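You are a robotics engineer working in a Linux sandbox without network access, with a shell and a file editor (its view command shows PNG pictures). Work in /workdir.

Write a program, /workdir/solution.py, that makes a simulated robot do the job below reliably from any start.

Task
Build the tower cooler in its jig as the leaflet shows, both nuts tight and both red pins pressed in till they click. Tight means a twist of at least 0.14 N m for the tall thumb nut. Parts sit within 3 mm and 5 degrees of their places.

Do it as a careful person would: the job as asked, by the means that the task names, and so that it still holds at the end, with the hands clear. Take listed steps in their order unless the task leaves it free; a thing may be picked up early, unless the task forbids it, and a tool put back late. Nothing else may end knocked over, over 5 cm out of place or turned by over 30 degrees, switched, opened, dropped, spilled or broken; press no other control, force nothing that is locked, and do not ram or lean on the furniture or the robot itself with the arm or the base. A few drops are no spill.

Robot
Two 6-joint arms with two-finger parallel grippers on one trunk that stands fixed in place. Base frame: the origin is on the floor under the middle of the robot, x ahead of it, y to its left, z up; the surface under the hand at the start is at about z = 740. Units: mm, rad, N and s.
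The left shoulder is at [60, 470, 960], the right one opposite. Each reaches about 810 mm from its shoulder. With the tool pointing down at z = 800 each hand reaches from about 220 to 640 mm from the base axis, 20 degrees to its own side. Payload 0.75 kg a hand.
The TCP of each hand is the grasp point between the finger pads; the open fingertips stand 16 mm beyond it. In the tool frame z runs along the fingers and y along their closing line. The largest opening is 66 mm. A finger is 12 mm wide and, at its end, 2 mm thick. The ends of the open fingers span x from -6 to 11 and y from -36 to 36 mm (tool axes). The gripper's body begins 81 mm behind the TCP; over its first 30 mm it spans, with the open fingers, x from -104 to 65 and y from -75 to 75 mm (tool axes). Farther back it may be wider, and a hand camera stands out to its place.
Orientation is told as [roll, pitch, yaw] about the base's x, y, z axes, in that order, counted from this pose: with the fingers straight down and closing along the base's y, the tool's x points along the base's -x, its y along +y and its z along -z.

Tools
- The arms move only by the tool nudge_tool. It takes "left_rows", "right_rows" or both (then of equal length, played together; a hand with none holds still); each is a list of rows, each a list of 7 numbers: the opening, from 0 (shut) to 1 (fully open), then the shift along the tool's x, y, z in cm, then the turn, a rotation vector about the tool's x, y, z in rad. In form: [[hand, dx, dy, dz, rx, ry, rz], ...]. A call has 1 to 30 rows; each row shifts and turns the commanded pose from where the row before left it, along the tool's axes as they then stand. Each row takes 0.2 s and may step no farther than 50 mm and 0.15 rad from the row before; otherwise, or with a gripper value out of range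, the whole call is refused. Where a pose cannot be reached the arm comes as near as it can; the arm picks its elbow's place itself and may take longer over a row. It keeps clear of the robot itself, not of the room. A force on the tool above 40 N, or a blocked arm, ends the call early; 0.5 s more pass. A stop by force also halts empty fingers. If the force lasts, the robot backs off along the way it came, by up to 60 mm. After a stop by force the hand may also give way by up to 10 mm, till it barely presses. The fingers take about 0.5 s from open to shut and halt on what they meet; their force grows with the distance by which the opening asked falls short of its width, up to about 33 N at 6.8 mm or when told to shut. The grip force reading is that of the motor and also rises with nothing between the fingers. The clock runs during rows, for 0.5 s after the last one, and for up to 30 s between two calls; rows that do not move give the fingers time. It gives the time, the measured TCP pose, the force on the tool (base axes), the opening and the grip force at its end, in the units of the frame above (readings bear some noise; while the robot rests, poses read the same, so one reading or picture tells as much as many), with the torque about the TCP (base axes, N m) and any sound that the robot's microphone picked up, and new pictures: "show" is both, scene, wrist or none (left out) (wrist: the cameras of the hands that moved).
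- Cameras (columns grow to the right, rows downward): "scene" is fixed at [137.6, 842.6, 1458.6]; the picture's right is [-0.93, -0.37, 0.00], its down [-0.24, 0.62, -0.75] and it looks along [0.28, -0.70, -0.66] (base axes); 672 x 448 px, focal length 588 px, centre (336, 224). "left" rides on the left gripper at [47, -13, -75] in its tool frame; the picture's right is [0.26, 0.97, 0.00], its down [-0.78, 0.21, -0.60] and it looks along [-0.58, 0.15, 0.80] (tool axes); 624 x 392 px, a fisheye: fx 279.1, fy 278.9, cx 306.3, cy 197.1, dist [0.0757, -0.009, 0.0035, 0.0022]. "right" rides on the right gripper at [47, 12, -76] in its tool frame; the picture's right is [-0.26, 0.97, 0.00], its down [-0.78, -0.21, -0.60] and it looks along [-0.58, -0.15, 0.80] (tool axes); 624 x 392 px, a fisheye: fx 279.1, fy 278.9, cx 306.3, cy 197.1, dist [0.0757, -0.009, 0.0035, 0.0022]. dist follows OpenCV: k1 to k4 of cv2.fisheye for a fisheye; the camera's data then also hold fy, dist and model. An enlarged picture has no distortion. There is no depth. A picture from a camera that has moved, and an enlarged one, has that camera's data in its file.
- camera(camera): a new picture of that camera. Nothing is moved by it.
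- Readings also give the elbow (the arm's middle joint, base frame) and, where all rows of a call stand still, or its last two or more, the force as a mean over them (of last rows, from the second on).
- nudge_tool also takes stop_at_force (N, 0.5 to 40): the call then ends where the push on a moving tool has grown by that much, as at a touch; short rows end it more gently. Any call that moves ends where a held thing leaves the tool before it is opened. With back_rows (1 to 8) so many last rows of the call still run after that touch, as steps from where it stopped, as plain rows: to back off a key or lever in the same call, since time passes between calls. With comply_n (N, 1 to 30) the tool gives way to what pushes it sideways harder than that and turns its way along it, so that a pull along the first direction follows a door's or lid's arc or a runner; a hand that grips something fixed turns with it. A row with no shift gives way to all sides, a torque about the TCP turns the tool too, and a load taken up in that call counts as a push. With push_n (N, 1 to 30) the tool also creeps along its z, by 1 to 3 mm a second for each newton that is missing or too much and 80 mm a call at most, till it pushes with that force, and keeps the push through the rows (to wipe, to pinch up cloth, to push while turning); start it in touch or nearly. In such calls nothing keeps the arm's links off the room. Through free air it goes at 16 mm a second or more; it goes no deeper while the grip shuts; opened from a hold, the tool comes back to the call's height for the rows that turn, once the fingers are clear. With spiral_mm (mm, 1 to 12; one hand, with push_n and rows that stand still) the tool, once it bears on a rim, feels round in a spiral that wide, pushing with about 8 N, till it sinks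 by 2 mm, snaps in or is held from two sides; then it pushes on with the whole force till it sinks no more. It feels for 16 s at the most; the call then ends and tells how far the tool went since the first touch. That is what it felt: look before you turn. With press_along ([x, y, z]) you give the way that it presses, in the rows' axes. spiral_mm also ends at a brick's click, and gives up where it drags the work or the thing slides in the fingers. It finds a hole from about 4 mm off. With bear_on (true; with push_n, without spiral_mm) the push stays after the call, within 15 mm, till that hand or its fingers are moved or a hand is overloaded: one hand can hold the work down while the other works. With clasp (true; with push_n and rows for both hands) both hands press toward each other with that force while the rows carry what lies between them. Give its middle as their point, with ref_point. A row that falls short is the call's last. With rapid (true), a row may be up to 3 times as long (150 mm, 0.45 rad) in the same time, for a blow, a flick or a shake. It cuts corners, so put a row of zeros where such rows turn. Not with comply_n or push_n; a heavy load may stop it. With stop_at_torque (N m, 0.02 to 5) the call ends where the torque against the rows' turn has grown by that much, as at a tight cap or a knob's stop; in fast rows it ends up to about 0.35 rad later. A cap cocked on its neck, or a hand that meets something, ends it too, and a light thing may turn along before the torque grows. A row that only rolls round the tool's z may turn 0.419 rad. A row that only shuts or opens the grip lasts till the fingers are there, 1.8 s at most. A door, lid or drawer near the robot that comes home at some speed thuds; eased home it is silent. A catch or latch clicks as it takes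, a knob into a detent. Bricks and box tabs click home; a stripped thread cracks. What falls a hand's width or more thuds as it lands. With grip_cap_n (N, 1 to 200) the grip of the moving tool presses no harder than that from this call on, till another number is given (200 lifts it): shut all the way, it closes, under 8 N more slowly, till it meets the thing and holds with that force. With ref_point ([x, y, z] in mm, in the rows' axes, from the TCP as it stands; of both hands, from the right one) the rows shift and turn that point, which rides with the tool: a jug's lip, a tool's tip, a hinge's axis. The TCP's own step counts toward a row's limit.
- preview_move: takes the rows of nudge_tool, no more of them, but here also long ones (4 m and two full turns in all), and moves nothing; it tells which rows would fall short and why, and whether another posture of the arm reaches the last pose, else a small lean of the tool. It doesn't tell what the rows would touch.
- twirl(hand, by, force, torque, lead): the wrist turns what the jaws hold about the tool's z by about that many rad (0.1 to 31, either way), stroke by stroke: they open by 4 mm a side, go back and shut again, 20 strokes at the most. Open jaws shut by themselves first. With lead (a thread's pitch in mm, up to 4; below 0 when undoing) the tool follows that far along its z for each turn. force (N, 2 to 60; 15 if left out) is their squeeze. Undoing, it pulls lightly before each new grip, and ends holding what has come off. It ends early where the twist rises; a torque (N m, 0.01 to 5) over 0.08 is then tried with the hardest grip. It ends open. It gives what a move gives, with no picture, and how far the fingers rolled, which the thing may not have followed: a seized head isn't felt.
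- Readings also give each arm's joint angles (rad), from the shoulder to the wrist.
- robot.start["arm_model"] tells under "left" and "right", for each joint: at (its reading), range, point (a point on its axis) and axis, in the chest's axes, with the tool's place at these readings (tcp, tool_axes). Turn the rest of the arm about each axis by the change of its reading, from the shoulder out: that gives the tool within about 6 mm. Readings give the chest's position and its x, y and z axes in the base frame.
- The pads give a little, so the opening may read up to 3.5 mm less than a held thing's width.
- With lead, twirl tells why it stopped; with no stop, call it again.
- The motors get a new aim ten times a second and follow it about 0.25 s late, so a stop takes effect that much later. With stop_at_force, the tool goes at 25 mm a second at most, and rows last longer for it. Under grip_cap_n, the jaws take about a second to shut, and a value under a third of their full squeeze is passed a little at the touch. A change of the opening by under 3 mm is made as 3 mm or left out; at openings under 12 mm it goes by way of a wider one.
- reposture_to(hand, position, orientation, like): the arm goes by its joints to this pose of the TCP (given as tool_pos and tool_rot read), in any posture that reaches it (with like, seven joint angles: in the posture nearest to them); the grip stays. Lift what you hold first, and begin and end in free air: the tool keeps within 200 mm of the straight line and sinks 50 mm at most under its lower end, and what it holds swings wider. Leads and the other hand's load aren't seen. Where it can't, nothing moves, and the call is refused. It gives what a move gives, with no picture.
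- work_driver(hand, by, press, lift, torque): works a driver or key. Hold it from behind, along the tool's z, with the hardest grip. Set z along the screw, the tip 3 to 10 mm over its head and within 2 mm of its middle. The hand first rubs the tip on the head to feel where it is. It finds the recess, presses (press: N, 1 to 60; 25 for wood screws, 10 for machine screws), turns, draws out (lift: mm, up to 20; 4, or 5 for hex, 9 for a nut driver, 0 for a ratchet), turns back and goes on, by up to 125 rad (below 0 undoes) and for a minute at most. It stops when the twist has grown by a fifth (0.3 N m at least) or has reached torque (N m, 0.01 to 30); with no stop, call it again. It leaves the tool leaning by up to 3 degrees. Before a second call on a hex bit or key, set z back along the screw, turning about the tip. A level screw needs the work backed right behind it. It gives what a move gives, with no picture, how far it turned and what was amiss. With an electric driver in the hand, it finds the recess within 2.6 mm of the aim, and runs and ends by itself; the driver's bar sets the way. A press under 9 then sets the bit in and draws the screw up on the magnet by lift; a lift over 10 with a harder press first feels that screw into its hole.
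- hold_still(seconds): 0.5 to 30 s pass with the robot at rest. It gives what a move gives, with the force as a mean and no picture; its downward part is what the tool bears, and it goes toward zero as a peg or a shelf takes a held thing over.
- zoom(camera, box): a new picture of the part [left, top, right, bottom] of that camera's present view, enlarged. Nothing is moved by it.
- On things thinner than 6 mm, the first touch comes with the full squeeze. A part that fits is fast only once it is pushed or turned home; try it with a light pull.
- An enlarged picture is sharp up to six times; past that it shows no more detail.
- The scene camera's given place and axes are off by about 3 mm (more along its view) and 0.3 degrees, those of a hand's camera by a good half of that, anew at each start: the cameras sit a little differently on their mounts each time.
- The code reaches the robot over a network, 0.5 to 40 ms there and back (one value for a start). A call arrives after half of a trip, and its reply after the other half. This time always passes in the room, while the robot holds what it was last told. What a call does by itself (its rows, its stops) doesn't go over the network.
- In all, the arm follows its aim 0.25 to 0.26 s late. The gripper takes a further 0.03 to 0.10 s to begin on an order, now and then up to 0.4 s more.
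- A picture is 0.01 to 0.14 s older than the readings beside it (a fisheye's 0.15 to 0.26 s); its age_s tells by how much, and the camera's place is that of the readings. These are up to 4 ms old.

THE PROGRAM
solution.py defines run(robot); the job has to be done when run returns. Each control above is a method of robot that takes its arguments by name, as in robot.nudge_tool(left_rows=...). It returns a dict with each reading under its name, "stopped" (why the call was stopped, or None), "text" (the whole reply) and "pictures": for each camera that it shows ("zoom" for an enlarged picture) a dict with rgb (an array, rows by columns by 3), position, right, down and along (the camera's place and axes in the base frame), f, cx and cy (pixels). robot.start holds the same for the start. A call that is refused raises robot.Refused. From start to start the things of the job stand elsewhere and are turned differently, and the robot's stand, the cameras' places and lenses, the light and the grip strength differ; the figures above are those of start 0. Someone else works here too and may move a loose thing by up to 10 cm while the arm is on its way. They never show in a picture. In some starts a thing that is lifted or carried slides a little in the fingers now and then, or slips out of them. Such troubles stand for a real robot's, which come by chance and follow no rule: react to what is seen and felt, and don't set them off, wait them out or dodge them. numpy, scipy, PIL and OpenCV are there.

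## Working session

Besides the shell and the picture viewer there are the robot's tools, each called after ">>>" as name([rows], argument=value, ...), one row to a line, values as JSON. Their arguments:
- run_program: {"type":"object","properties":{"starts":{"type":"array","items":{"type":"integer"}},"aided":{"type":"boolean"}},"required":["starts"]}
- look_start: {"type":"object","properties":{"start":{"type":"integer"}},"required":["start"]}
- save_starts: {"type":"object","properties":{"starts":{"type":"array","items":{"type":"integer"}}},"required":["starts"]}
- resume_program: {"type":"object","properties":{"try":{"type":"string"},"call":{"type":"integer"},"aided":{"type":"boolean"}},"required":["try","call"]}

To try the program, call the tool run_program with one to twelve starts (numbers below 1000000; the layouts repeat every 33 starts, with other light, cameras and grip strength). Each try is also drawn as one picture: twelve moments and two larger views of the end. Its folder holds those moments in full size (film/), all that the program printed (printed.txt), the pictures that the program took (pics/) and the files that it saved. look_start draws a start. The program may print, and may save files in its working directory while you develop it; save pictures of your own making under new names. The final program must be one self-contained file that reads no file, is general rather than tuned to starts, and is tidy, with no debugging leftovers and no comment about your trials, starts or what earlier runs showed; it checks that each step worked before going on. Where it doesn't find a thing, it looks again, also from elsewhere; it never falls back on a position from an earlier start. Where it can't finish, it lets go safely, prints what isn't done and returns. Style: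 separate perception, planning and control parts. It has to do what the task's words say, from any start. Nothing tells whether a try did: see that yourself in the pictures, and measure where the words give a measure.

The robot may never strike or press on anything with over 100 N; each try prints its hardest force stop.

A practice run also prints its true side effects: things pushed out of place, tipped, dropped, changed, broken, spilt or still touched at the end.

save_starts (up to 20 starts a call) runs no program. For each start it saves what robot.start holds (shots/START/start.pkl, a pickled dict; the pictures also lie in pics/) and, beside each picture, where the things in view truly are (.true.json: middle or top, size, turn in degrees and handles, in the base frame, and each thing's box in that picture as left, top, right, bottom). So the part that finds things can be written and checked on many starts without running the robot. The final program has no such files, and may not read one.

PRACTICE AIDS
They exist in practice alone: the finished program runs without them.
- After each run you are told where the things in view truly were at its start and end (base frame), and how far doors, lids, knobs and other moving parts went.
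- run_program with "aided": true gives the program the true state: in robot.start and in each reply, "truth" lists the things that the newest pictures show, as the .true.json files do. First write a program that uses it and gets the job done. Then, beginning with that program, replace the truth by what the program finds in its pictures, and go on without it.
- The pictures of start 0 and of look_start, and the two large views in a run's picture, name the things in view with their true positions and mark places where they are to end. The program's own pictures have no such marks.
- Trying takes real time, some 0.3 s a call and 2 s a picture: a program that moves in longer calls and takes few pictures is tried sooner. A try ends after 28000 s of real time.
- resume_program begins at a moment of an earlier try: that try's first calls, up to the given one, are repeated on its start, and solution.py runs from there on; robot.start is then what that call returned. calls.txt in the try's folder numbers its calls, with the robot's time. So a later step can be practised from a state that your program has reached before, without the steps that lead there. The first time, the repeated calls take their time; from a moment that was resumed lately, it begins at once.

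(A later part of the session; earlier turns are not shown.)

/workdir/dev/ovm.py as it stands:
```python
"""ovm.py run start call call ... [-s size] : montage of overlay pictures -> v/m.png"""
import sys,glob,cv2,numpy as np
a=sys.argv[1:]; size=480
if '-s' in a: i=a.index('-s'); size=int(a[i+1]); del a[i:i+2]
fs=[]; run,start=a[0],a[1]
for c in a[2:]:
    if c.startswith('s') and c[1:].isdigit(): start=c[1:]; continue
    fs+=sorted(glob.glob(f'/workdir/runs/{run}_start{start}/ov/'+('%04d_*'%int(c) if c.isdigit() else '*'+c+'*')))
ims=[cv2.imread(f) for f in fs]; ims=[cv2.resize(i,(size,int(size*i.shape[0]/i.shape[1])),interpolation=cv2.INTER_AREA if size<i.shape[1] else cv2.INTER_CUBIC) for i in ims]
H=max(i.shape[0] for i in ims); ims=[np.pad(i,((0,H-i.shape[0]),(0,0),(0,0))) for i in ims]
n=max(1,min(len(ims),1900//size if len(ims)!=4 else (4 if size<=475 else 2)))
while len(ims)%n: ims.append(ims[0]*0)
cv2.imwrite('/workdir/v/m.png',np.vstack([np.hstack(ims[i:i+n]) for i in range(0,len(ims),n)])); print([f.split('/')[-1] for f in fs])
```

>>> run_program(starts=[3,5,6,7,8,10,11,13,16,18])

```text
start 3: the program ran to its end; ended at 1137 s after 856 calls; force stops 0; side effects: none; picture: runs/026_start3/film.png
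truly, at the start (base frame, mm): grooved base middle [270.0, -287.0, 755.0], turned -168.0 degrees; u-shaped heat pipe middle [443.0, -100.0, 799.0], turned -90.0 degrees; u-shaped heat pipe middle [481.0, -100.0, 799.0], turned -90.0 degrees; u-shaped heat pipe middle [517.0, -100.0, 799.0], turned -90.0 degrees; clamp bridge middle [285.0, -149.0, 758.0], turned -76.0 degrees; copper fin pack middle [440.0, 494.0, 744.0], turned -79.0 degrees; copper fin pack middle [245.0, 302.0, 744.0], turned -105.0 degrees; aluminium fin pack middle [304.0, 423.0, 744.0], turned -85.0 degrees; aluminium fin pack middle [412.0, 344.0, 744.0], turned -125.0 degrees; aluminium fin pack middle [531.0, 493.0, 744.0], turned -62.0 degrees; aluminium fin pack middle [483.0, 235.0, 744.0], turned -1.0 degrees; aluminium fin pack middle [263.0, 177.0, 744.0], turned 118.0 degrees; top cover middle [650.0, 309.0, 748.0], turned -166.0 degrees; clip-on fan middle [570.0, -186.0, 781.0], turned -29.0 degrees; clip-on fan middle [251.0, 36.0, 781.0], turned -76.0 degrees; tall thumb nut middle [312.0, 40.0, 751.0], turned -119.0 degrees
truly, at the end (base frame, mm): grooved base middle [410.0, 100.0, 763.0], turned 90.0 degrees; u-shaped heat pipe middle [425.0, 100.0, 811.0], turned -90.0 degrees; u-shaped heat pipe middle [409.0, 100.0, 811.0], turned -90.0 degrees; u-shaped heat pipe middle [393.0, 100.0, 811.0], turned -90.0 degrees; clamp bridge middle [410.0, 100.0, 770.0], turned -91.0 degrees; copper fin pack middle [410.0, 99.0, 792.0], turned -90.0 degrees; copper fin pack middle [409.0, 99.0, 801.0], turned -90.0 degrees; aluminium fin pack middle [409.0, 99.0, 844.0], turned 90.0 degrees; aluminium fin pack middle [409.0, 100.0, 826.0], turned -90.0 degrees; aluminium fin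 pack middle [409.0, 100.0, 818.0], turned 90.0 degrees; aluminium fin pack middle [409.0, 99.0, 809.0], turned 90.0 degrees; aluminium fin pack middle [409.0, 99.0, 835.0], turned -90.0 degrees; top cover middle [408.0, 99.0, 856.0], turned 90.0 degrees; clip-on fan middle [384.0, 100.0, 837.0], turned -90.0 degrees; clip-on fan middle [433.0, 99.0, 837.0], turned 90.0 degrees; tall thumb nut middle [354.0, 100.0, 784.0], turned -129.0 degrees

start 5: the program ran to its end; ended at 1298 s after 1024 calls; force stops 0; side effects: none; picture: runs/026_start5/film.png
truly, at the start (base frame, mm): grooved base middle [349.0, -86.0, 755.0], turned 50.0 degrees; u-shaped heat pipe middle [493.0, -200.0, 799.0], turned -90.0 degrees; u-shaped heat pipe middle [531.0, -200.0, 799.0], turned -90.0 degrees; u-shaped heat pipe middle [567.0, -200.0, 799.0], turned -90.0 degrees; clamp bridge middle [312.0, -321.0, 758.0], turned 6.0 degrees; copper fin pack middle [598.0, 189.0, 744.0], turned 24.0 degrees; copper fin pack middle [480.0, 232.0, 744.0], turned -128.0 degrees; aluminium fin pack middle [335.0, 430.0, 744.0], turned 130.0 degrees; aluminium fin pack middle [321.0, 63.0, 744.0], turned -88.0 degrees; aluminium fin pack middle [483.0, 366.0, 744.0], turned -55.0 degrees; aluminium fin pack middle [670.0, 343.0, 744.0], turned -61.0 degrees; aluminium fin pack middle [614.0, -21.0, 744.0], turned 138.0 degrees; top cover middle [425.0, 132.0, 748.0], turned 171.0 degrees; clip-on fan middle [487.0, -115.0, 781.0], turned -112.0 degrees; clip-on fan middle [606.0, -384.0, 781.0], turned 136.0 degrees; tall thumb nut middle [504.0, -521.0, 751.0], turned -137.0 degrees
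truly, at the end (base frame, mm): grooved base middle [460.0, 0.0, 763.0], turned 90.0 degrees; u-shaped heat pipe middle [444.0, 0.0, 811.0], turned -90.0 degrees; u-shaped heat pipe middle [460.0, 0.0, 811.0], turned -90.0 degrees; u-shaped heat pipe middle [476.0, 0.0, 811.0], turned -90.0 degrees; clamp bridge middle [460.0, -1.0, 770.0], turned -91.0 degrees; copper fin pack middle [460.0, 1.0, 801.0], turned -90.0 degrees; copper fin pack middle [460.0, 1.0, 792.0], turned 90.0 degrees; aluminium fin pack middle [460.0, 1.0, 818.0], turned -90.0 degrees; aluminium fin pack middle [460.0, 1.0, 809.0], turned -90.0 degrees; aluminium fin pack middle [460.0, 1.0, 826.0], turned 90.0 degrees; aluminium fin pack middle [460.0, 1.0, 835.0], turned -90.0 degrees; aluminium fin pack middle [461.0, 1.0, 844.0], turned 90.0 degrees; top cover middle [461.0, 1.0, 856.0], turned 90.0 degrees; clip-on fan middle [436.0, 1.0, 837.0], turned -90.0 degrees; clip-on fan middle [485.0, 1.0, 837.0], turned 90.0 degrees; tall thumb nut middle [404.0, 0.0, 784.0], turned 132.0 degrees
the pin has not clicked; trying again

start 6: the program ran to its end; ended at 1542 s after 1230 calls; force stops 0; side effects: none; picture: runs/026_start6/film.png
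truly, at the start (base frame, mm): grooved base middle [311.0, 44.0, 755.0], turned 101.0 degrees; u-shaped heat pipe middle [493.0, -200.0, 799.0], turned -90.0 degrees; u-shaped heat pipe middle [531.0, -200.0, 799.0], turned -90.0 degrees; u-shaped heat pipe middle [567.0, -200.0, 799.0], turned -90.0 degrees; clamp bridge middle [348.0, -139.0, 758.0], turned -108.0 degrees; copper fin pack middle [485.0, 370.0, 744.0], turned -53.0 degrees; copper fin pack middle [273.0, 144.0, 744.0], turned 32.0 degrees; aluminium fin pack middle [275.0, 360.0, 744.0], turned -30.0 degrees; aluminium fin pack middle [424.0, 143.0, 744.0], turned -84.0 degrees; aluminium fin pack middle [381.0, 337.0, 744.0], turned -75.0 degrees; aluminium fin pack middle [534.0, 225.0, 744.0], turned 86.0 degrees; aluminium fin pack middle [593.0, 427.0, 744.0], turned 73.0 degrees; top cover middle [545.0, 83.0, 748.0], turned -19.0 degrees; clip-on fan middle [583.0, -376.0, 781.0], turned 70.0 degrees; clip-on fan middle [457.0, -504.0, 781.0], turned -144.0 degrees; tall thumb nut middle [406.0, -372.0, 751.0], turned 110.0 degrees
truly, at the end (base frame, mm): grooved base middle [460.0, 0.0, 763.0], turned 90.0 degrees; u-shaped heat pipe middle [443.0, 0.0, 811.0], turned -90.0 degrees; u-shaped heat pipe middle [459.0, 0.0, 811.0], turned -90.0 degrees; u-shaped heat pipe middle [475.0, 0.0, 811.0], turned -90.0 degrees; clamp bridge middle [460.0, 0.0, 770.0], turned -91.0 degrees; copper fin pack middle [460.0, 0.0, 792.0], turned 90.0 degrees; copper fin pack middle [460.0, 0.0, 801.0], turned 90.0 degrees; aluminium fin pack middle [459.0, 0.0, 809.0], turned 90.0 degrees; aluminium fin pack middle [459.0, 0.0, 835.0], turned -90.0 degrees; aluminium fin pack middle [459.0, 0.0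, 818.0], turned 90.0 degrees; aluminium fin pack middle [460.0, 0.0, 826.0], turned 90.0 degrees; aluminium fin pack middle [459.0, 0.0, 844.0], turned -90.0 degrees; top cover middle [459.0, 0.0, 856.0], turned -90.0 degrees; clip-on fan middle [435.0, 0.0, 837.0], turned -90.0 degrees; clip-on fan middle [483.0, 0.0, 837.0], turned 90.0 degrees; tall thumb nut middle [404.0, 1.0, 784.0], turned -127.0 degrees
the red pin lies otherwise than it seemed; trying again

start 7: the program ran to its end; ended at 996 s after 713 calls; force stops 0; side effects: none; picture: runs/026_start7/film.png
truly, at the start (base frame, mm): grooved base middle [341.0, -130.0, 755.0], turned -88.0 degrees; u-shaped heat pipe middle [443.0, -200.0, 799.0], turned -90.0 degrees; u-shaped heat pipe middle [481.0, -200.0, 799.0], turned -90.0 degrees; u-shaped heat pipe middle [517.0, -200.0, 799.0], turned -90.0 degrees; clamp bridge middle [304.0, -193.0, 758.0], turned -83.0 degrees; copper fin pack middle [514.0, 349.0, 744.0], turned -83.0 degrees; copper fin pack middle [388.0, 117.0, 744.0], turned 20.0 degrees; aluminium fin pack middle [242.0, 165.0, 744.0], turned -56.0 degrees; aluminium fin pack middle [234.0, 30.0, 744.0], turned -61.0 degrees; aluminium fin pack middle [343.0, 407.0, 744.0], turned -18.0 degrees; aluminium fin pack middle [413.0, 231.0, 744.0], turned 37.0 degrees; aluminium fin pack middle [275.0, 289.0, 744.0], turned -152.0 degrees; top cover middle [535.0, 195.0, 748.0], turned 103.0 degrees; clip-on fan middle [363.0, -493.0, 781.0], turned 65.0 degrees; clip-on fan middle [673.0, -373.0, 781.0], turned -29.0 degrees; tall thumb nut middle [427.0, -332.0, 751.0], turned 121.0 degrees
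truly, at the end (base frame, mm): grooved base middle [410.0, 0.0, 763.0], turned 90.0 degrees; u-shaped heat pipe middle [395.0, 0.0, 811.0], turned -90.0 degrees; u-shaped heat pipe middle [411.0, 0.0, 811.0], turned -90.0 degrees; u-shaped heat pipe middle [427.0, 0.0, 811.0], turned -90.0 degrees; clamp bridge middle [410.0, 0.0, 770.0], turned 89.0 degrees; copper fin pack middle [411.0, -1.0, 801.0], turned 90.0 degrees; copper fin pack middle [410.0, -1.0, 792.0], turned 90.0 degrees; aluminium fin pack middle [411.0, -1.0, 818.0], turned 90.0 degrees; aluminium fin pack middle [411.0, 0.0, 827.0], turned -90.0 degrees; aluminium fin pack middle [468.0, 164.0, 744.0], turned 37.0 degrees; aluminium fin pack middle [405.0, 252.0, 744.0], turned 32.0 degrees; aluminium fin pack middle [411.0, -1.0, 809.0], turned -90.0 degrees; top cover middle [542.0, 194.0, 748.0], turned 110.0 degrees; clip-on fan middle [363.0, -493.0, 781.0], turned 65.0 degrees; clip-on fan middle [673.0, -373.0, 781.0], turned -29.0 degrees; tall thumb nut middle [466.0, 0.0, 784.0], turned -104.0 degrees
the aluminium pack slipped out of the left hand; trying again
the hand met something on its way to the aluminium pack; trying again
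the hand met something on its way to the aluminium pack; trying again
the aluminium pack is not where it was; trying again
the hand met something on its way to the aluminium pack; trying again
the hand met something on its way to the aluminium pack; trying again
the hand met something on its way to the aluminium pack; trying again
the hand met something on its way to the aluminium pack; trying again
the aluminium pack is not where it was; trying again
Stuck('the aluminium pack is not where it was') at step 12

start 8: the program ran to its end; ended at 367 s after 269 calls; force stops 0; side effects: cooler bridge on the floor; picture: runs/026_start8/film.png
truly, at the start (base frame, mm): grooved base middle [428.0, -306.0, 755.0], turned 55.0 degrees; u-shaped heat pipe middle [543.0, -350.0, 799.0], turned -90.0 degrees; u-shaped heat pipe middle [581.0, -350.0, 799.0], turned -90.0 degrees; u-shaped heat pipe middle [617.0, -350.0, 799.0], turned -90.0 degrees; clamp bridge middle [322.0, -191.0, 758.0], turned -180.0 degrees; copper fin pack middle [677.0, -117.0, 744.0], turned -87.0 degrees; copper fin pack middle [356.0, -52.0, 744.0], turned -73.0 degrees; aluminium fin pack middle [318.0, 155.0, 744.0], turned 96.0 degrees; aluminium fin pack middle [457.0, 278.0, 744.0], turned 32.0 degrees; aluminium fin pack middle [410.0, 147.0, 744.0], turned -75.0 degrees; aluminium fin pack middle [509.0, 143.0, 744.0], turned 82.0 degrees; aluminium fin pack middle [543.0, 11.0, 744.0], turned 91.0 degrees; top cover middle [625.0, 110.0, 748.0], turned 101.0 degrees; clip-on fan middle [385.0, -416.0, 781.0], turned 3.0 degrees; clip-on fan middle [396.0, -598.0, 781.0], turned 47.0 degrees; tall thumb nut middle [475.0, -29.0, 751.0], turned -126.0 degrees
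truly, at the end (base frame, mm): grooved base middle [510.0, -151.0, 763.0], turned -90.0 degrees; u-shaped heat pipe middle [510.0, -150.0, 811.0], turned -90.0 degrees; u-shaped heat pipe middle [494.0, -150.0, 811.0], turned 90.0 degrees; u-shaped heat pipe middle [526.0, -151.0, 811.0], turned -90.0 degrees; clamp bridge middle [-42.0, -725.0, 15.0], turned 138.0 degrees; copper fin pack middle [677.0, -117.0, 744.0], turned -87.0 degrees; copper fin pack middle [356.0, -52.0, 744.0], turned -73.0 degrees; aluminium fin pack middle [318.0, 155.0, 744.0], turned 96.0 degrees; aluminium fin pack middle [457.0, 278.0, 744.0], turned 32.0 degrees; aluminium fin pack middle [410.0, 147.0, 744.0], turned -75.0 degrees; aluminium fin pack middle [509.0, 143.0, 744.0], turned 82.0 degrees; aluminium fin pack middle [543.0, 11.0, 744.0], turned 91.0 degrees; top cover middle [625.0, 110.0, 748.0], turned 101.0 degrees; clip-on fan middle [385.0, -416.0, 781.0], turned 3.0 degrees; clip-on fan middle [396.0, -598.0, 781.0], turned 47.0 degrees; tall thumb nut middle [475.0, -29.0, 751.0], turned -126.0 degrees
the bridge slipped out of the right hand; trying again
Stuck('the bridge is out of reach') at step 4

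start 10: the program ran to its end; ended at 1680 s after 1236 calls; force stops 0; side effects: none; picture: runs/026_start10/film.png
truly, at the start (base frame, mm): grooved base middle [335.0, -121.0, 755.0], turned -169.0 degrees; u-shaped heat pipe middle [493.0, -200.0, 799.0], turned -90.0 degrees; u-shaped heat pipe middle [531.0, -200.0, 799.0], turned -90.0 degrees; u-shaped heat pipe middle [567.0, -200.0, 799.0], turned -90.0 degrees; clamp bridge middle [413.0, -287.0, 758.0], turned 165.0 degrees; copper fin pack middle [563.0, 140.0, 744.0], turned 96.0 degrees; copper fin pack middle [303.0, 220.0, 744.0], turned -179.0 degrees; aluminium fin pack middle [346.0, 418.0, 744.0], turned 177.0 degrees; aluminium fin pack middle [319.0, 99.0, 744.0], turned 129.0 degrees; aluminium fin pack middle [484.0, 336.0, 744.0], turned -63.0 degrees; aluminium fin pack middle [557.0, -94.0, 744.0], turned -169.0 degrees; aluminium fin pack middle [436.0, 173.0, 744.0], turned 148.0 degrees; top cover middle [616.0, 385.0, 748.0], turned 77.0 degrees; clip-on fan middle [317.0, -481.0, 781.0], turned 70.0 degrees; clip-on fan middle [625.0, -303.0, 781.0], turned -37.0 degrees; tall thumb nut middle [319.0, -225.0, 751.0], turned -25.0 degrees
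truly, at the end (base frame, mm): grooved base middle [460.0, 0.0, 763.0], turned 90.0 degrees; u-shaped heat pipe middle [444.0, 0.0, 811.0], turned -90.0 degrees; u-shaped heat pipe middle [460.0, 0.0, 811.0], turned -90.0 degrees; u-shaped heat pipe middle [476.0, 0.0, 811.0], turned -90.0 degrees; clamp bridge middle [460.0, 0.0, 770.0], turned 90.0 degrees; copper fin pack middle [460.0, 0.0, 801.0], turned 90.0 degrees; copper fin pack middle [460.0, 0.0, 792.0], turned -90.0 degrees; aluminium fin pack middle [460.0, 0.0, 809.0], turned -90.0 degrees; aluminium fin pack middle [459.0, 0.0, 818.0], turned -90.0 degrees; aluminium fin pack middle [460.0, 0.0, 826.0], turned 90.0 degrees; aluminium fin pack middle [459.0, 0.0, 844.0], turned -90.0 degrees; aluminium fin pack middle [459.0, 0.0, 835.0], turned 90.0 degrees; top cover middle [459.0, 0.0, 856.0], turned -90.0 degrees; clip-on fan middle [435.0, 0.0, 837.0], turned -90.0 degrees; clip-on fan middle [483.0, 0.0, 837.0], turned 90.0 degrees; tall thumb nut middle [516.0, 0.0, 784.0], turned -83.0 degrees
the thumb nut is not where it was; trying again
the pin has not clicked; trying again
the right arm was stopped: out of reach; trying again
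the red pin lies otherwise than it seemed; trying again

start 11: the program ran to its end; ended at 1220 s after 946 calls; force stops 0; side effects: none; picture: runs/026_start11/film.png
truly, at the start (base frame, mm): grooved base middle [299.0, -153.0, 755.0], turned 47.0 degrees; u-shaped heat pipe middle [493.0, -250.0, 799.0], turned -90.0 degrees; u-shaped heat pipe middle [531.0, -250.0, 799.0], turned -90.0 degrees; u-shaped heat pipe middle [567.0, -250.0, 799.0], turned -90.0 degrees; clamp bridge middle [324.0, -289.0, 758.0], turned -95.0 degrees; copper fin pack middle [296.0, -21.0, 744.0], turned 93.0 degrees; copper fin pack middle [320.0, 109.0, 744.0], turned 180.0 degrees; aluminium fin pack middle [262.0, 267.0, 744.0], turned -109.0 degrees; aluminium fin pack middle [584.0, 57.0, 744.0], turned 35.0 degrees; aluminium fin pack middle [480.0, 356.0, 744.0], turned -30.0 degrees; aluminium fin pack middle [471.0, 145.0, 744.0], turned 101.0 degrees; aluminium fin pack middle [367.0, 249.0, 744.0], turned 98.0 degrees; top cover middle [591.0, 175.0, 748.0], turned -83.0 degrees; clip-on fan middle [359.0, -366.0, 781.0], turned -133.0 degrees; clip-on fan middle [713.0, -383.0, 781.0], turned -81.0 degrees; tall thumb nut middle [391.0, -475.0, 751.0], turned -137.0 degrees
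truly, at the end (base frame, mm): grooved base middle [460.0, -50.0, 763.0], turned 90.0 degrees; u-shaped heat pipe middle [461.0, -50.0, 811.0], turned 90.0 degrees; u-shaped heat pipe middle [445.0, -50.0, 811.0], turned 90.0 degrees; u-shaped heat pipe middle [477.0, -50.0, 811.0], turned -90.0 degrees; clamp bridge middle [460.0, -51.0, 770.0], turned 90.0 degrees; copper fin pack middle [460.0, -49.0, 792.0], turned -90.0 degrees; copper fin pack middle [461.0, -50.0, 801.0], turned -90.0 degrees; aluminium fin pack middle [461.0, -50.0, 826.0], turned 90.0 degrees; aluminium fin pack middle [461.0, -50.0, 844.0], turned 90.0 degrees; aluminium fin pack middle [461.0, -50.0, 835.0], turned 90.0 degrees; aluminium fin pack middle [461.0, -50.0, 818.0], turned 90.0 degrees; aluminium fin pack middle [461.0, -50.0, 809.0], turned -90.0 degrees; top cover middle [461.0, -50.0, 856.0], turned -90.0 degrees; clip-on fan middle [485.0, -51.0, 837.0], turned 90.0 degrees; clip-on fan middle [437.0, -51.0, 837.0], turned -90.0 degrees; tall thumb nut middle [404.0, -50.0, 784.0], turned 125.0 degrees
the base slipped out of the right hand; trying again
the copper pack slipped out of the right hand; trying again
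the aluminium pack is not where it was; trying again
the fan does not sit in its place; trying again

start 13: the program ran to its end; ended at 1215 s after 936 calls; force stops 0; side effects: none; picture: runs/026_start13/film.png
truly, at the start (base frame, mm): grooved base middle [325.0, -121.0, 755.0], turned 33.0 degrees; u-shaped heat pipe middle [493.0, -200.0, 799.0], turned -90.0 degrees; u-shaped heat pipe middle [531.0, -200.0, 799.0], turned -90.0 degrees; u-shaped heat pipe middle [567.0, -200.0, 799.0], turned -90.0 degrees; clamp bridge middle [693.0, -408.0, 758.0], turned 103.0 degrees; copper fin pack middle [464.0, 341.0, 744.0], turned -85.0 degrees; copper fin pack middle [278.0, 66.0, 744.0], turned 75.0 degrees; aluminium fin pack middle [282.0, 354.0, 744.0], turned 126.0 degrees; aluminium fin pack middle [377.0, 157.0, 744.0], turned -111.0 degrees; aluminium fin pack middle [379.0, 357.0, 744.0], turned -92.0 degrees; aluminium fin pack middle [576.0, -77.0, 744.0], turned -115.0 degrees; aluminium fin pack middle [499.0, 144.0, 744.0], turned -95.0 degrees; top cover middle [609.0, 278.0, 748.0], turned 15.0 degrees; clip-on fan middle [332.0, -331.0, 781.0], turned -119.0 degrees; clip-on fan middle [445.0, -219.0, 781.0], turned -73.0 degrees; tall thumb nut middle [241.0, -304.0, 751.0], turned 19.0 degrees
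truly, at the end (base frame, mm): grooved base middle [460.0, 0.0, 763.0], turned 89.0 degrees; u-shaped heat pipe middle [445.0, -1.0, 811.0], turned -90.0 degrees; u-shaped heat pipe middle [461.0, -1.0, 811.0], turned -90.0 degrees; u-shaped heat pipe middle [477.0, -1.0, 811.0], turned -90.0 degrees; clamp bridge middle [460.0, 0.0, 770.0], turned -91.0 degrees; copper fin pack middle [460.0, -1.0, 792.0], turned 90.0 degrees; copper fin pack middle [461.0, -1.0, 801.0], turned 90.0 degrees; aluminium fin pack middle [458.0, 83.0, 748.0], turned 179.0 degrees; aluminium fin pack middle [461.0, -1.0, 809.0], turned 90.0 degrees; aluminium fin pack middle [461.0, -1.0, 827.0], turned 90.0 degrees; aluminium fin pack middle [461.0, -1.0, 835.0], turned -90.0 degrees; aluminium fin pack middle [461.0, -1.0, 818.0], turned -90.0 degrees; top cover middle [609.0, 278.0, 748.0], turned 15.0 degrees; clip-on fan middle [332.0, -331.0, 781.0], turned -119.0 degrees; clip-on fan middle [445.0, -219.0, 781.0], turned -73.0 degrees; tall thumb nut middle [516.0, -1.0, 784.0], turned 33.0 degrees
the copper pack is not where it was; trying again
the aluminium pack slipped out of the left hand; trying again
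Stuck('the aluminium pack is out of reach') at step 13

start 16: the program ran to its end; ended at 1441 s after 939 calls; force stops 0; side effects: none; picture: runs/026_start16/film.png
truly, at the start (base frame, mm): grooved base middle [377.0, -148.0, 755.0], turned -25.0 degrees; u-shaped heat pipe middle [543.0, -200.0, 799.0], turned -90.0 degrees; u-shaped heat pipe middle [581.0, -200.0, 799.0], turned -90.0 degrees; u-shaped heat pipe middle [617.0, -200.0, 799.0], turned -90.0 degrees; clamp bridge middle [406.0, 19.0, 758.0], turned -3.0 degrees; copper fin pack middle [596.0, 316.0, 744.0], turned 86.0 degrees; copper fin pack middle [341.0, 206.0, 744.0], turned -164.0 degrees; aluminium fin pack middle [342.0, 52.0, 744.0], turned 96.0 degrees; aluminium fin pack middle [620.0, 120.0, 744.0], turned 105.0 degrees; aluminium fin pack middle [699.0, 381.0, 744.0], turned 161.0 degrees; aluminium fin pack middle [528.0, 192.0, 744.0], turned -94.0 degrees; aluminium fin pack middle [443.0, 191.0, 744.0], turned 74.0 degrees; top cover middle [407.0, 360.0, 748.0], turned -179.0 degrees; clip-on fan middle [459.0, -280.0, 781.0], turned 115.0 degrees; clip-on fan middle [475.0, -376.0, 781.0], turned -47.0 degrees; tall thumb nut middle [361.0, -511.0, 751.0], turned -17.0 degrees
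truly, at the end (base frame, mm): grooved base middle [510.0, 0.0, 763.0], turned -90.0 degrees; u-shaped heat pipe middle [527.0, 0.0, 811.0], turned -90.0 degrees; u-shaped heat pipe middle [494.0, 0.0, 811.0], turned -90.0 degrees; u-shaped heat pipe middle [510.0, 0.0, 811.0], turned -90.0 degrees; clamp bridge middle [510.0, -1.0, 770.0], turned -90.0 degrees; copper fin pack middle [596.0, 316.0, 744.0], turned 86.0 degrees; copper fin pack middle [341.0, 206.0, 744.0], turned -164.0 degrees; aluminium fin pack middle [342.0, 52.0, 744.0], turned 96.0 degrees; aluminium fin pack middle [620.0, 120.0, 744.0], turned 105.0 degrees; aluminium fin pack middle [699.0, 381.0, 744.0], turned 161.0 degrees; aluminium fin pack middle [528.0, 192.0, 744.0], turned -94.0 degrees; aluminium fin pack middle [443.0, 191.0, 744.0], turned 74.0 degrees; top cover middle [407.0, 360.0, 748.0], turned -179.0 degrees; clip-on fan middle [459.0, -280.0, 781.0], turned 115.0 degrees; clip-on fan middle [475.0, -376.0, 781.0], turned -47.0 degrees; tall thumb nut middle [454.0, 0.0, 784.0], turned 141.0 degrees
the thumb nut is not where it was; trying again
the thumb nut slipped out of the left hand; trying again
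the hand met something on its way to the thumb nut; trying again
the thumb nut is not where it was; trying again
the fingers have missed the nut; trying again
the fingers have missed the nut; trying again
the fingers have missed the nut; trying again
the fingers have missed the nut; trying again
the fingers have missed the nut; trying again
Stuck('the fingers have missed the nut') at step 6

start 18: the program ran to its end; ended at 1141 s after 883 calls; force stops 0; side effects: none; picture: runs/026_start18/film.png
truly, at the start (base frame, mm): grooved base middle [352.0, -131.0, 755.0], turned 69.0 degrees; u-shaped heat pipe middle [493.0, -150.0, 799.0], turned -90.0 degrees; u-shaped heat pipe middle [531.0, -150.0, 799.0], turned -90.0 degrees; u-shaped heat pipe middle [567.0, -150.0, 799.0], turned -90.0 degrees; clamp bridge middle [631.0, -80.0, 758.0], turned 4.0 degrees; copper fin pack middle [600.0, 184.0, 744.0], turned -168.0 degrees; copper fin pack middle [331.0, 148.0, 744.0], turned 41.0 degrees; aluminium fin pack middle [321.0, 445.0, 744.0], turned 22.0 degrees; aluminium fin pack middle [295.0, -23.0, 744.0], turned -54.0 degrees; aluminium fin pack middle [359.0, 297.0, 744.0], turned -20.0 degrees; aluminium fin pack middle [593.0, 323.0, 744.0], turned -106.0 degrees; aluminium fin pack middle [485.0, 266.0, 744.0], turned -124.0 degrees; top cover middle [664.0, 470.0, 748.0], turned -5.0 degrees; clip-on fan middle [383.0, -234.0, 781.0], turned 3.0 degrees; clip-on fan middle [726.0, -313.0, 781.0], turned 36.0 degrees; tall thumb nut middle [573.0, -30.0, 751.0], turned 21.0 degrees
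truly, at the end (base frame, mm): grooved base middle [460.0, 50.0, 763.0], turned -91.0 degrees; u-shaped heat pipe middle [476.0, 50.0, 811.0], turned -90.0 degrees; u-shaped heat pipe middle [444.0, 50.0, 811.0], turned -90.0 degrees; u-shaped heat pipe middle [460.0, 50.0, 811.0], turned -90.0 degrees; clamp bridge middle [460.0, 50.0, 770.0], turned 89.0 degrees; copper fin pack middle [460.0, 50.0, 801.0], turned 90.0 degrees; copper fin pack middle [460.0, 50.0, 792.0], turned -90.0 degrees; aluminium fin pack middle [460.0, 50.0, 826.0], turned 90.0 degrees; aluminium fin pack middle [460.0, 50.0, 835.0], turned -90.0 degrees; aluminium fin pack middle [460.0, 50.0, 809.0], turned 90.0 degrees; aluminium fin pack middle [460.0, 50.0, 844.0], turned 90.0 degrees; aluminium fin pack middle [460.0, 50.0, 818.0], turned 90.0 degrees; top cover middle [461.0, 50.0, 856.0], turned -90.0 degrees; clip-on fan middle [436.0, 50.0, 837.0], turned -90.0 degrees; clip-on fan middle [485.0, 50.0, 837.0], turned 90.0 degrees; tall thumb nut middle [516.0, 50.0, 784.0], turned -131.0 degrees
```

```bash
cd /workdir; dev/lg 026 8 | awk '/CHECKPOINT 4/{on=1} on' | grep -v "File\|\^\|~~\|jig fit" | head -50; grep -n "slipped\|left the tool\|thud" runs/026_start*/log.txt | cut -c1-210
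```

```text
[157 187] CHECKPOINT 4 call 157 cpu 20 wall 298
[158 187] seated fit 0.72 190 [-0.3 0.1 0.2 0.1 -0.2 0.7]
[159 187] seated fit 0.68 217 [ 0.9 -0.2 1.8 0.4 0.1 2.4]
[160 187] seated fit 0.79 244 [-0.5 -0.6 -0.5 0. 0. 0.2]
[160 187] MOVE bridge [ 326.39 -192.84 757.85] right direct 0.3 lean 7.0 7.0
[162 196] pick fit bridge 0.79 500 [ 1.2 -1.2 -0. 0.1 0. 0.1]
[164 198] eased [0.58 0.24 0.78] 2.2
[165 198] eased [1.35 0.08 0.88] 2.0
[166 199] eased [-0.3 0.15 0.07] 1.2
[167 200] eased [-0.09 -0.02 -0.1 ] 1.4
[168 202] gripped 43.3 32.1 [ 0.1 0. 0.4 -0.1 0.1 -0.1]
[170 205] EXTRA nudge_tool {'stopped in row 5 (right hand)': 'the held thing left the tool; the commanded pose is now the measured one'}
[170 205] STOPPED nudge_tool stopped in row 5 (right hand): the held thing left the tool; the commanded pose is now the measured one
[171 205] TROUBLE Mishap('the bridge slipped out of the right hand')
[177 215] seated fit 0.8 228 [ 0.1 0.1 -0.2 -0. -0.2 0.2]
[178 215] seated fit 0.78 290 [-0.6 -0.6 0.1 -0.2 0.5 0. ]
[179 215] seated fit 0.77 284 [-0.8 -1.5 0. -0.3 -0.1 -0.2]
[179 215] DRAG bridge [ 322.44 -197.65 754.81] right [ 21.6 -20.82 0. ] 0.0
[181 221] pick fit bridge 0.74 500 [-0.5 -0. -0.9 0. -0. 0.1]
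[182 222] eased [0.7 0.96 2.43] 1.2
[183 222] eased [0.59 1.3 1.9 ] 2.0
[184 223] eased [-0.61 0.03 0.74] 1.3
[185 224] eased [-0.32 0.57 0.53] 1.2
[186 225] eased [-0.22 0.68 0.31] 2.0
[187 226] eased [-0.03 0.48 2.41] 12.4
[189 229] wiped [ 22.04 -10.54 0.46] [-4.6 -4.1 9.9]
[192 234] DRAG bridge [ 340.78 -208.31 754.76] right [-29.98 1.05 0. ] 0.0
[194 239] pick fit bridge 0.75 500 [-1.2 -0. -0.9 0. -0.2 0.1]
[195 241] eased [0.94 1. 1.22] 1.9
[196 242] eased [0.84 1.03 0.99] 1.8
[197 242] eased [-0.36 0.35 0.34] 1.6
[198 243] eased [1.33 1.07 1.35] 2.9
[199 244] eased [ 0.03 -0.21 -0.29] 1.5
[200 244] eased [ 0.03 -0.21 2.4 ] 9.3
[202 248] wiped [-22.45 4.59 0.44] [-3.2 -2.5 3.6]
[205 253] DRAG bridge [ 318.01 -203.48 754.8 ] right [-14.58 -26.22 0. ] 0.0
[207 258] pick fit bridge 0.75 500 [-0.7 0. -1.1 0. -0.1 0.1]
[208 260] eased [1.24 0.37 2.06] 0.6
[209 260] eased [1.73 0.7 2.24] 2.3
[210 261] eased [ 1.62 -0.35 1.12] 1.9
[211 262] eased [1.11 0.19 1.3 ] 1.4
[212 263] eased [-1.17 -0.53 -0.67] 3.4
[213 263] eased [-0.68 -0.02 2.35] 11.5
[215 267] wiped [ -8.36 -17.82 0.37] [-2.3 -2.3 3.3]
[218 272] DRAG bridge [ 308.14 -223.79 754.78] right [-26.04 -14.9 0. ] 0.0
[220 277] pick fit bridge 0.76 500 [-0.5 -0. -1.1 0. -0.6 0.1]
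[221 279] eased [ 1.42 -0.38 1.78] 2.8
[222 279] eased [1.82 0.25 2.15] 1.4
[223 280] eased [ 1.42 -0.32 1.4 ] 2.2
[224 281] eased [1.11 0.11 0.78] 2.1
runs/026_start11/log.txt:39:[47 81] EXTRA nudge_tool {'stopped in row 1 (right hand)': 'the held thing left the tool; the commanded pose is now the measured one'}
runs/026_start11/log.txt:40:[47 81] STOPPED nudge_tool stopped in row 1 (right hand): the held thing left the tool; the commanded pose is now the measured one
runs/026_start11/log.txt:41:[48 82] TROUBLE Mishap('the base slipped out of the right hand')
runs/026_start11/log.txt:484:[427 611] EXTRA nudge_tool {'stopped in row 2 (right hand)': 'the held thing left the tool; the commanded pose is now the measured one'}
runs/026_start11/log.txt:485:[427 611] STOPPED nudge_tool stopped in row 2 (right hand): the held thing left the tool; the commanded pose is now the measured one
runs/026_start11/log.txt:486:[428 611] TROUBLE Mishap('the copper pack slipped out of the right hand')
runs/026_start13/log.txt:894:[797 1071] EXTRA nudge_tool {'stopped in row 22 (left hand)': 'the held thing left the tool; the commanded pose is now the measured one'}
runs/026_start13/log.txt:895:[797 1071] STOPPED nudge_tool stopped in row 22 (left hand): the held thing left the tool; the commanded pose is now the measured one
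runs/026_start13/log.txt:896:[798 1071] TROUBLE Mishap('the aluminium pack slipped out of the left hand')
runs/026_start16/log.txt:394:[362 548] EXTRA nudge_tool {'stopped in row 5 (left hand)': 'the held thing left the tool; the commanded pose is now the measured one'}
runs/026_start16/log.txt:395:[362 548] STOPPED nudge_tool stopped in row 5 (left hand): the held thing left the tool; the commanded pose is now the measured one
runs/026_start16/log.txt:396:[363 548] TROUBLE Mishap('the thumb nut slipped out of the left hand')
runs/026_start16/log.txt:847:[819 1291] EXTRA nudge_tool {'stopped in row 4 (left hand)': 'the held thing left the tool; the commanded pose is now the measured one'}
runs/026_start16/log.txt:848:[819 1291] STOPPED nudge_tool stopped in row 4 (left hand): the held thing left the tool; the commanded pose is now the measured one
runs/026_start7/log.txt:572:[492 687] EXTRA nudge_tool {'heard': 'thud', 'stopped in row 12 (left hand)': 'the held thing left the tool; the commanded pose is now the measured one'}
runs/026_start7/log.txt:573:[492 687] STOPPED nudge_tool stopped in row 12 (left hand): the held thing left the tool; the commanded pose is now the measured one
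runs/026_start7/log.txt:574:[493 688] TROUBLE Mishap('the aluminium pack slipped out of the left hand')
runs/026_start8/log.txt:194:[170 205] EXTRA nudge_tool {'stopped in row 5 (right hand)': 'the held thing left the tool; the commanded pose is now the measured one'}
runs/026_start8/log.txt:195:[170 205] STOPPED nudge_tool stopped in row 5 (right hand): the held thing left the tool; the commanded pose is now the measured one
runs/026_start8/log.txt:196:[171 205] TROUBLE Mishap('the bridge slipped out of the right hand')
runs/026_start8/log.txt:253:[242 305] EXTRA nudge_tool {'heard': 'thud'}
```

View /workdir/runs/026_start8/film.png

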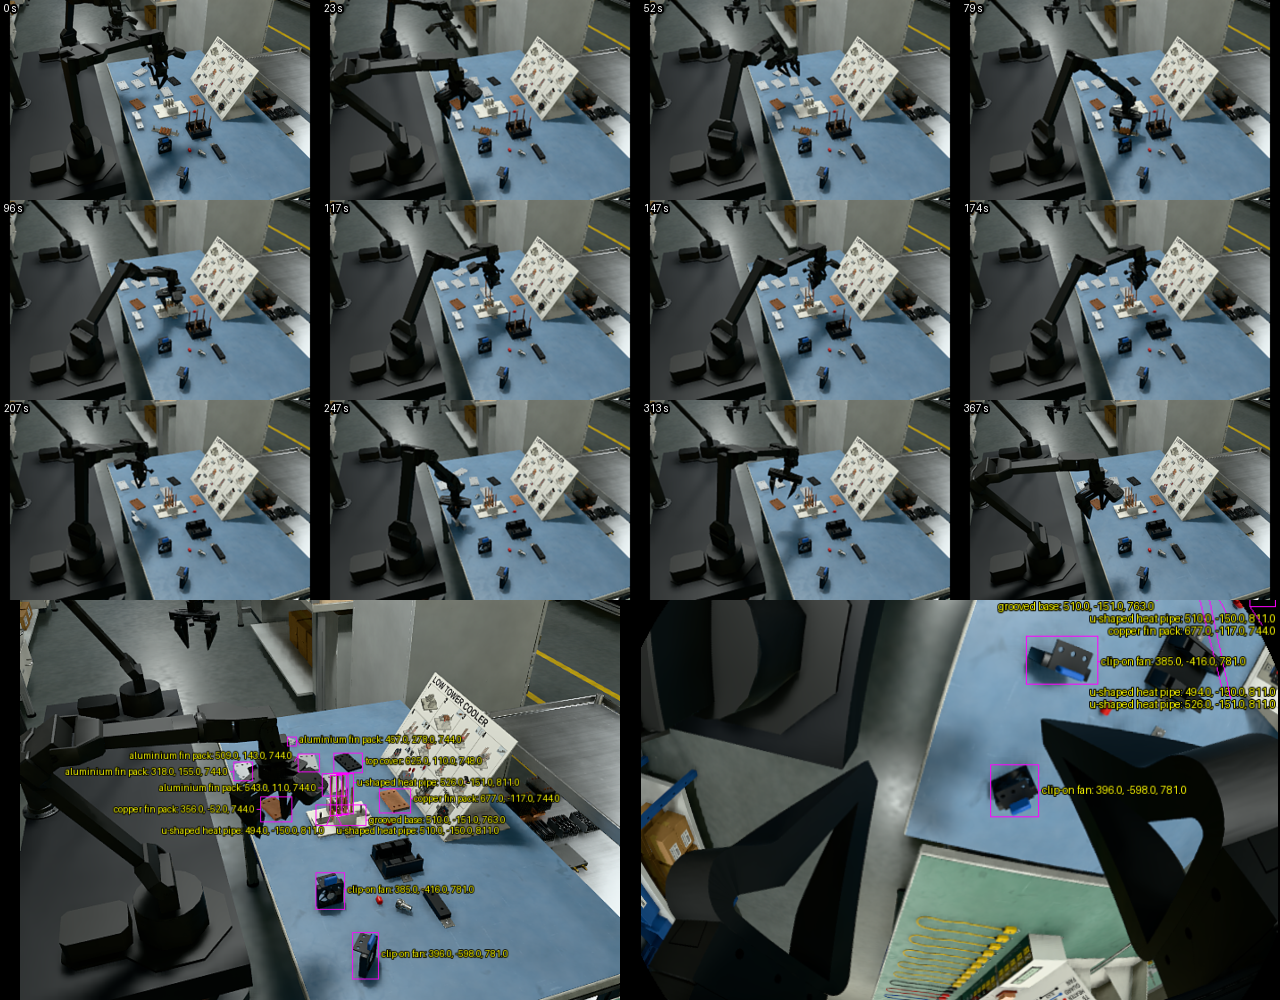

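```bash
cd /workdir; dev/lg 026 7 | awk '/slipped/{on=1} on' | grep "TROUBLE\|MOVE\|pick fit\|gone\|gripped\|widely\|DRAG\|CHECK" | cut -c1-130 | head -36; dev/lg 026 13 | awk '/slipped/{on=1} on' | grep -v "File\|\^\|~~\|jig fit"| head -12; ls runs/026_start7/ov | awk -F_ '$1>492' | head -14 | tr '\n' ' '; ls runs/026_start13/ov | awk -F_ '$1>797' | tr '\n' ' '
```

```text
[493 688] TROUBLE Mishap('the aluminium pack slipped out of the left hand')
[528 762] MOVE aluminium pack [268.33 290.4 744.18] left direct 0.5 lean 14.0 14.0
[530 766] pick fit aluminium pack 0.92 500 [ 0.1 -0.3 0. -0. -0. -0.4]
[536 771] gripped 48.6 33.1 [ 0.2 0. 0.5 0.1 -0. 0.4]
[562 792] CHECKPOINT 10 call 562 cpu 47 wall 1243
[562 792] MOVE aluminium pack [237.65 167.05 744.24] left direct 1.6 lean 28.0 28.0
[564 800] pick fit aluminium pack 0.91 500 [-0.4 0.3 -0.1 -0. -0. -0.6]
[570 805] gripped 48.6 33.0 [ 0. -0.4 0.6 0.1 -0. 0. ]
[596 828] CHECKPOINT 11 call 596 cpu 50 wall 1311
[596 828] MOVE aluminium pack [230.48 30.74 744.2 ] right direct 2.7 lean 35.0 35.0
[599 837] pick fit aluminium pack 0.95 500 [-0.6 -1.3 0. -0. 0. -0. ]
[605 843] gripped 48.6 33.6 [ 1. 1. 0.7 -0.3 0.3 -0.2]
[629 863] CHECKPOINT 12 call 629 cpu 52 wall 1381
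[629 863] MOVE aluminium pack [406.59 235.92 744.23] left direct 0.5 lean 14.0 14.0
[632 871] pick fit aluminium pack 0.68 443 [-2.6 1. -0. 0. 0. -0.8]
[637 876] TROUBLE Mishap('the hand met something on its way to the aluminium pack')
[641 881] MOVE aluminium pack [407.25 233.12 744.2 ] left direct 0.5 lean 14.0 14.0
[643 886] pick fit aluminium pack 0.53 500 [ 2.3 0.8 0. -0. 0. -0.7]
[648 890] TROUBLE Mishap('the hand met something on its way to the aluminium pack')
[652 896] MOVE aluminium pack [430.48 216.94 744.3 ] left direct 2.3 lean 21.0 21.0
[654 901] widely 0.25 0.35
[654 901] pick fit aluminium pack 0.35 424 [0. 0. 0. 0. 0. 0.]
[654 901] TROUBLE Misplaced('the aluminium pack is not where it was')
[660 912] MOVE aluminium pack [403.67 236.3 744.23] left direct 2.4 lean 21.0 21.0
[662 919] pick fit aluminium pack 0.6 500 [ 2.7 -0.7 0. 0. 0. 0.2]
[666 923] TROUBLE Mishap('the hand met something on its way to the aluminium pack')
[670 928] MOVE aluminium pack [402.6 239.01 744.25] left direct 2.4 lean 21.0 21.0
[673 939] pick fit aluminium pack 0.65 500 [ 0.4 0. -0. -0. 0. -1.3]
[678 943] TROUBLE Mishap('the hand met something on its way to the aluminium pack')
[682 950] MOVE aluminium pack [402.45 239.31 744.24] left direct 6.0 lean 42.0 42.0
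[684 954] pick fit aluminium pack 0.66 500 [ 2.4 0.9 0. -0. -0. -0.1]
[688 957] TROUBLE Mishap('the hand met something on its way to the aluminium pack')
[692 963] MOVE aluminium pack [400.19 240.62 744.24] left direct 6.0 lean 42.0 42.0
[694 968] pick fit aluminium pack 0.76 440 [ 1.2 -0.2 0. -0. 0. 0.4]
[698 972] TROUBLE Mishap('the hand met something on its way to the aluminium pack')
[702 978] MOVE aluminium pack [427.51 214. 744.13] left direct 7.4 lean 42.0 42.0
[798 1071] TROUBLE Mishap('the aluminium pack slipped out of the left hand')
[803 1077] seated fit 0.78 318 [-0.7 1. -0.5 0.5 1.4 0.5]
[803 1077] MOVE aluminium pack [369.31 157.77 744.29] left direct 0.9 lean 21.0 21.0
[805 1082] pick fit aluminium pack 0.94 500 [-0.2 -0.5 -0. 0. -0. -0.2]
[807 1084] eased [ 1.35 -0.6 0.33] 1.6
[808 1084] eased [ 0.32 -0.4 1.08] 1.1
[809 1085] eased [ 0.55 -0.14 0.74] 1.0
[810 1086] eased [ 0.03 -0.91 0.55] 1.6
[811 1087] gripped 49.0 21.4 [-0.2 0. 0.5 -0.1 0.1 0.2]
[815 1096] load fit 0.83 500 [ 0.6 0.1 0.9 -0. -0. 0.4]
[815 1096] guide 0.86 38 [0.99 0.08 0.17]
[815 1096] guide 0.89 35 [ 1. -0.09 0.02]
0497_scan2.jpg 0499_scan3.jpg 0501_scan4.jpg 0503_scan5.jpg 0505_scan6.jpg 0507_scan7.jpg 0510_scan8.jpg 0512_scan9.jpg 0514_scan0.jpg 0516_scan1.jpg 0520_scan2.jpg 0522_scan3.jpg 0524_scan4.jpg 0526_scan5.jpg 0802_scan7.jpg 0803_seated8.jpg 0805_pick9.jpg 0815_over0.jpg 0819_over1.jpg 0837_seated2.jpg 0838_peek.jpg 0840_pick3.jpg 0849_over4.jpg 0853_over5.jpg 0869_seated6.jpg 0870_peek.jpg 0873_pick7.jpg 0883_over8.jpg 0887_over9.jpg 0902_seated0.jpg 0903_peek.jpg 0906_pick1.jpg 0915_over2.jpg 0919_over3.jpg 0934_seated4.jpg 0935_peek.jpg 
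```

```bash
cd /workdir; python3 dev/ovm.py 026 7 497 632 654 -s 480; cp v/m.png v/a.png; python3 dev/ovm.py 026 13 802 903 935 -s 480; python3 -c "
import cv2,numpy as np
a,b=cv2.imread('/workdir/v/a.png'),cv2.imread('/workdir/v/m.png'); cv2.imwrite('/workdir/v/m.png',np.vstack([a,b]))"
```

```text
['0497_scan2.jpg', '0632_pick9.jpg', '0654_pick3.jpg']
['0802_scan7.jpg', '0903_peek.jpg', '0935_peek.jpg']
```

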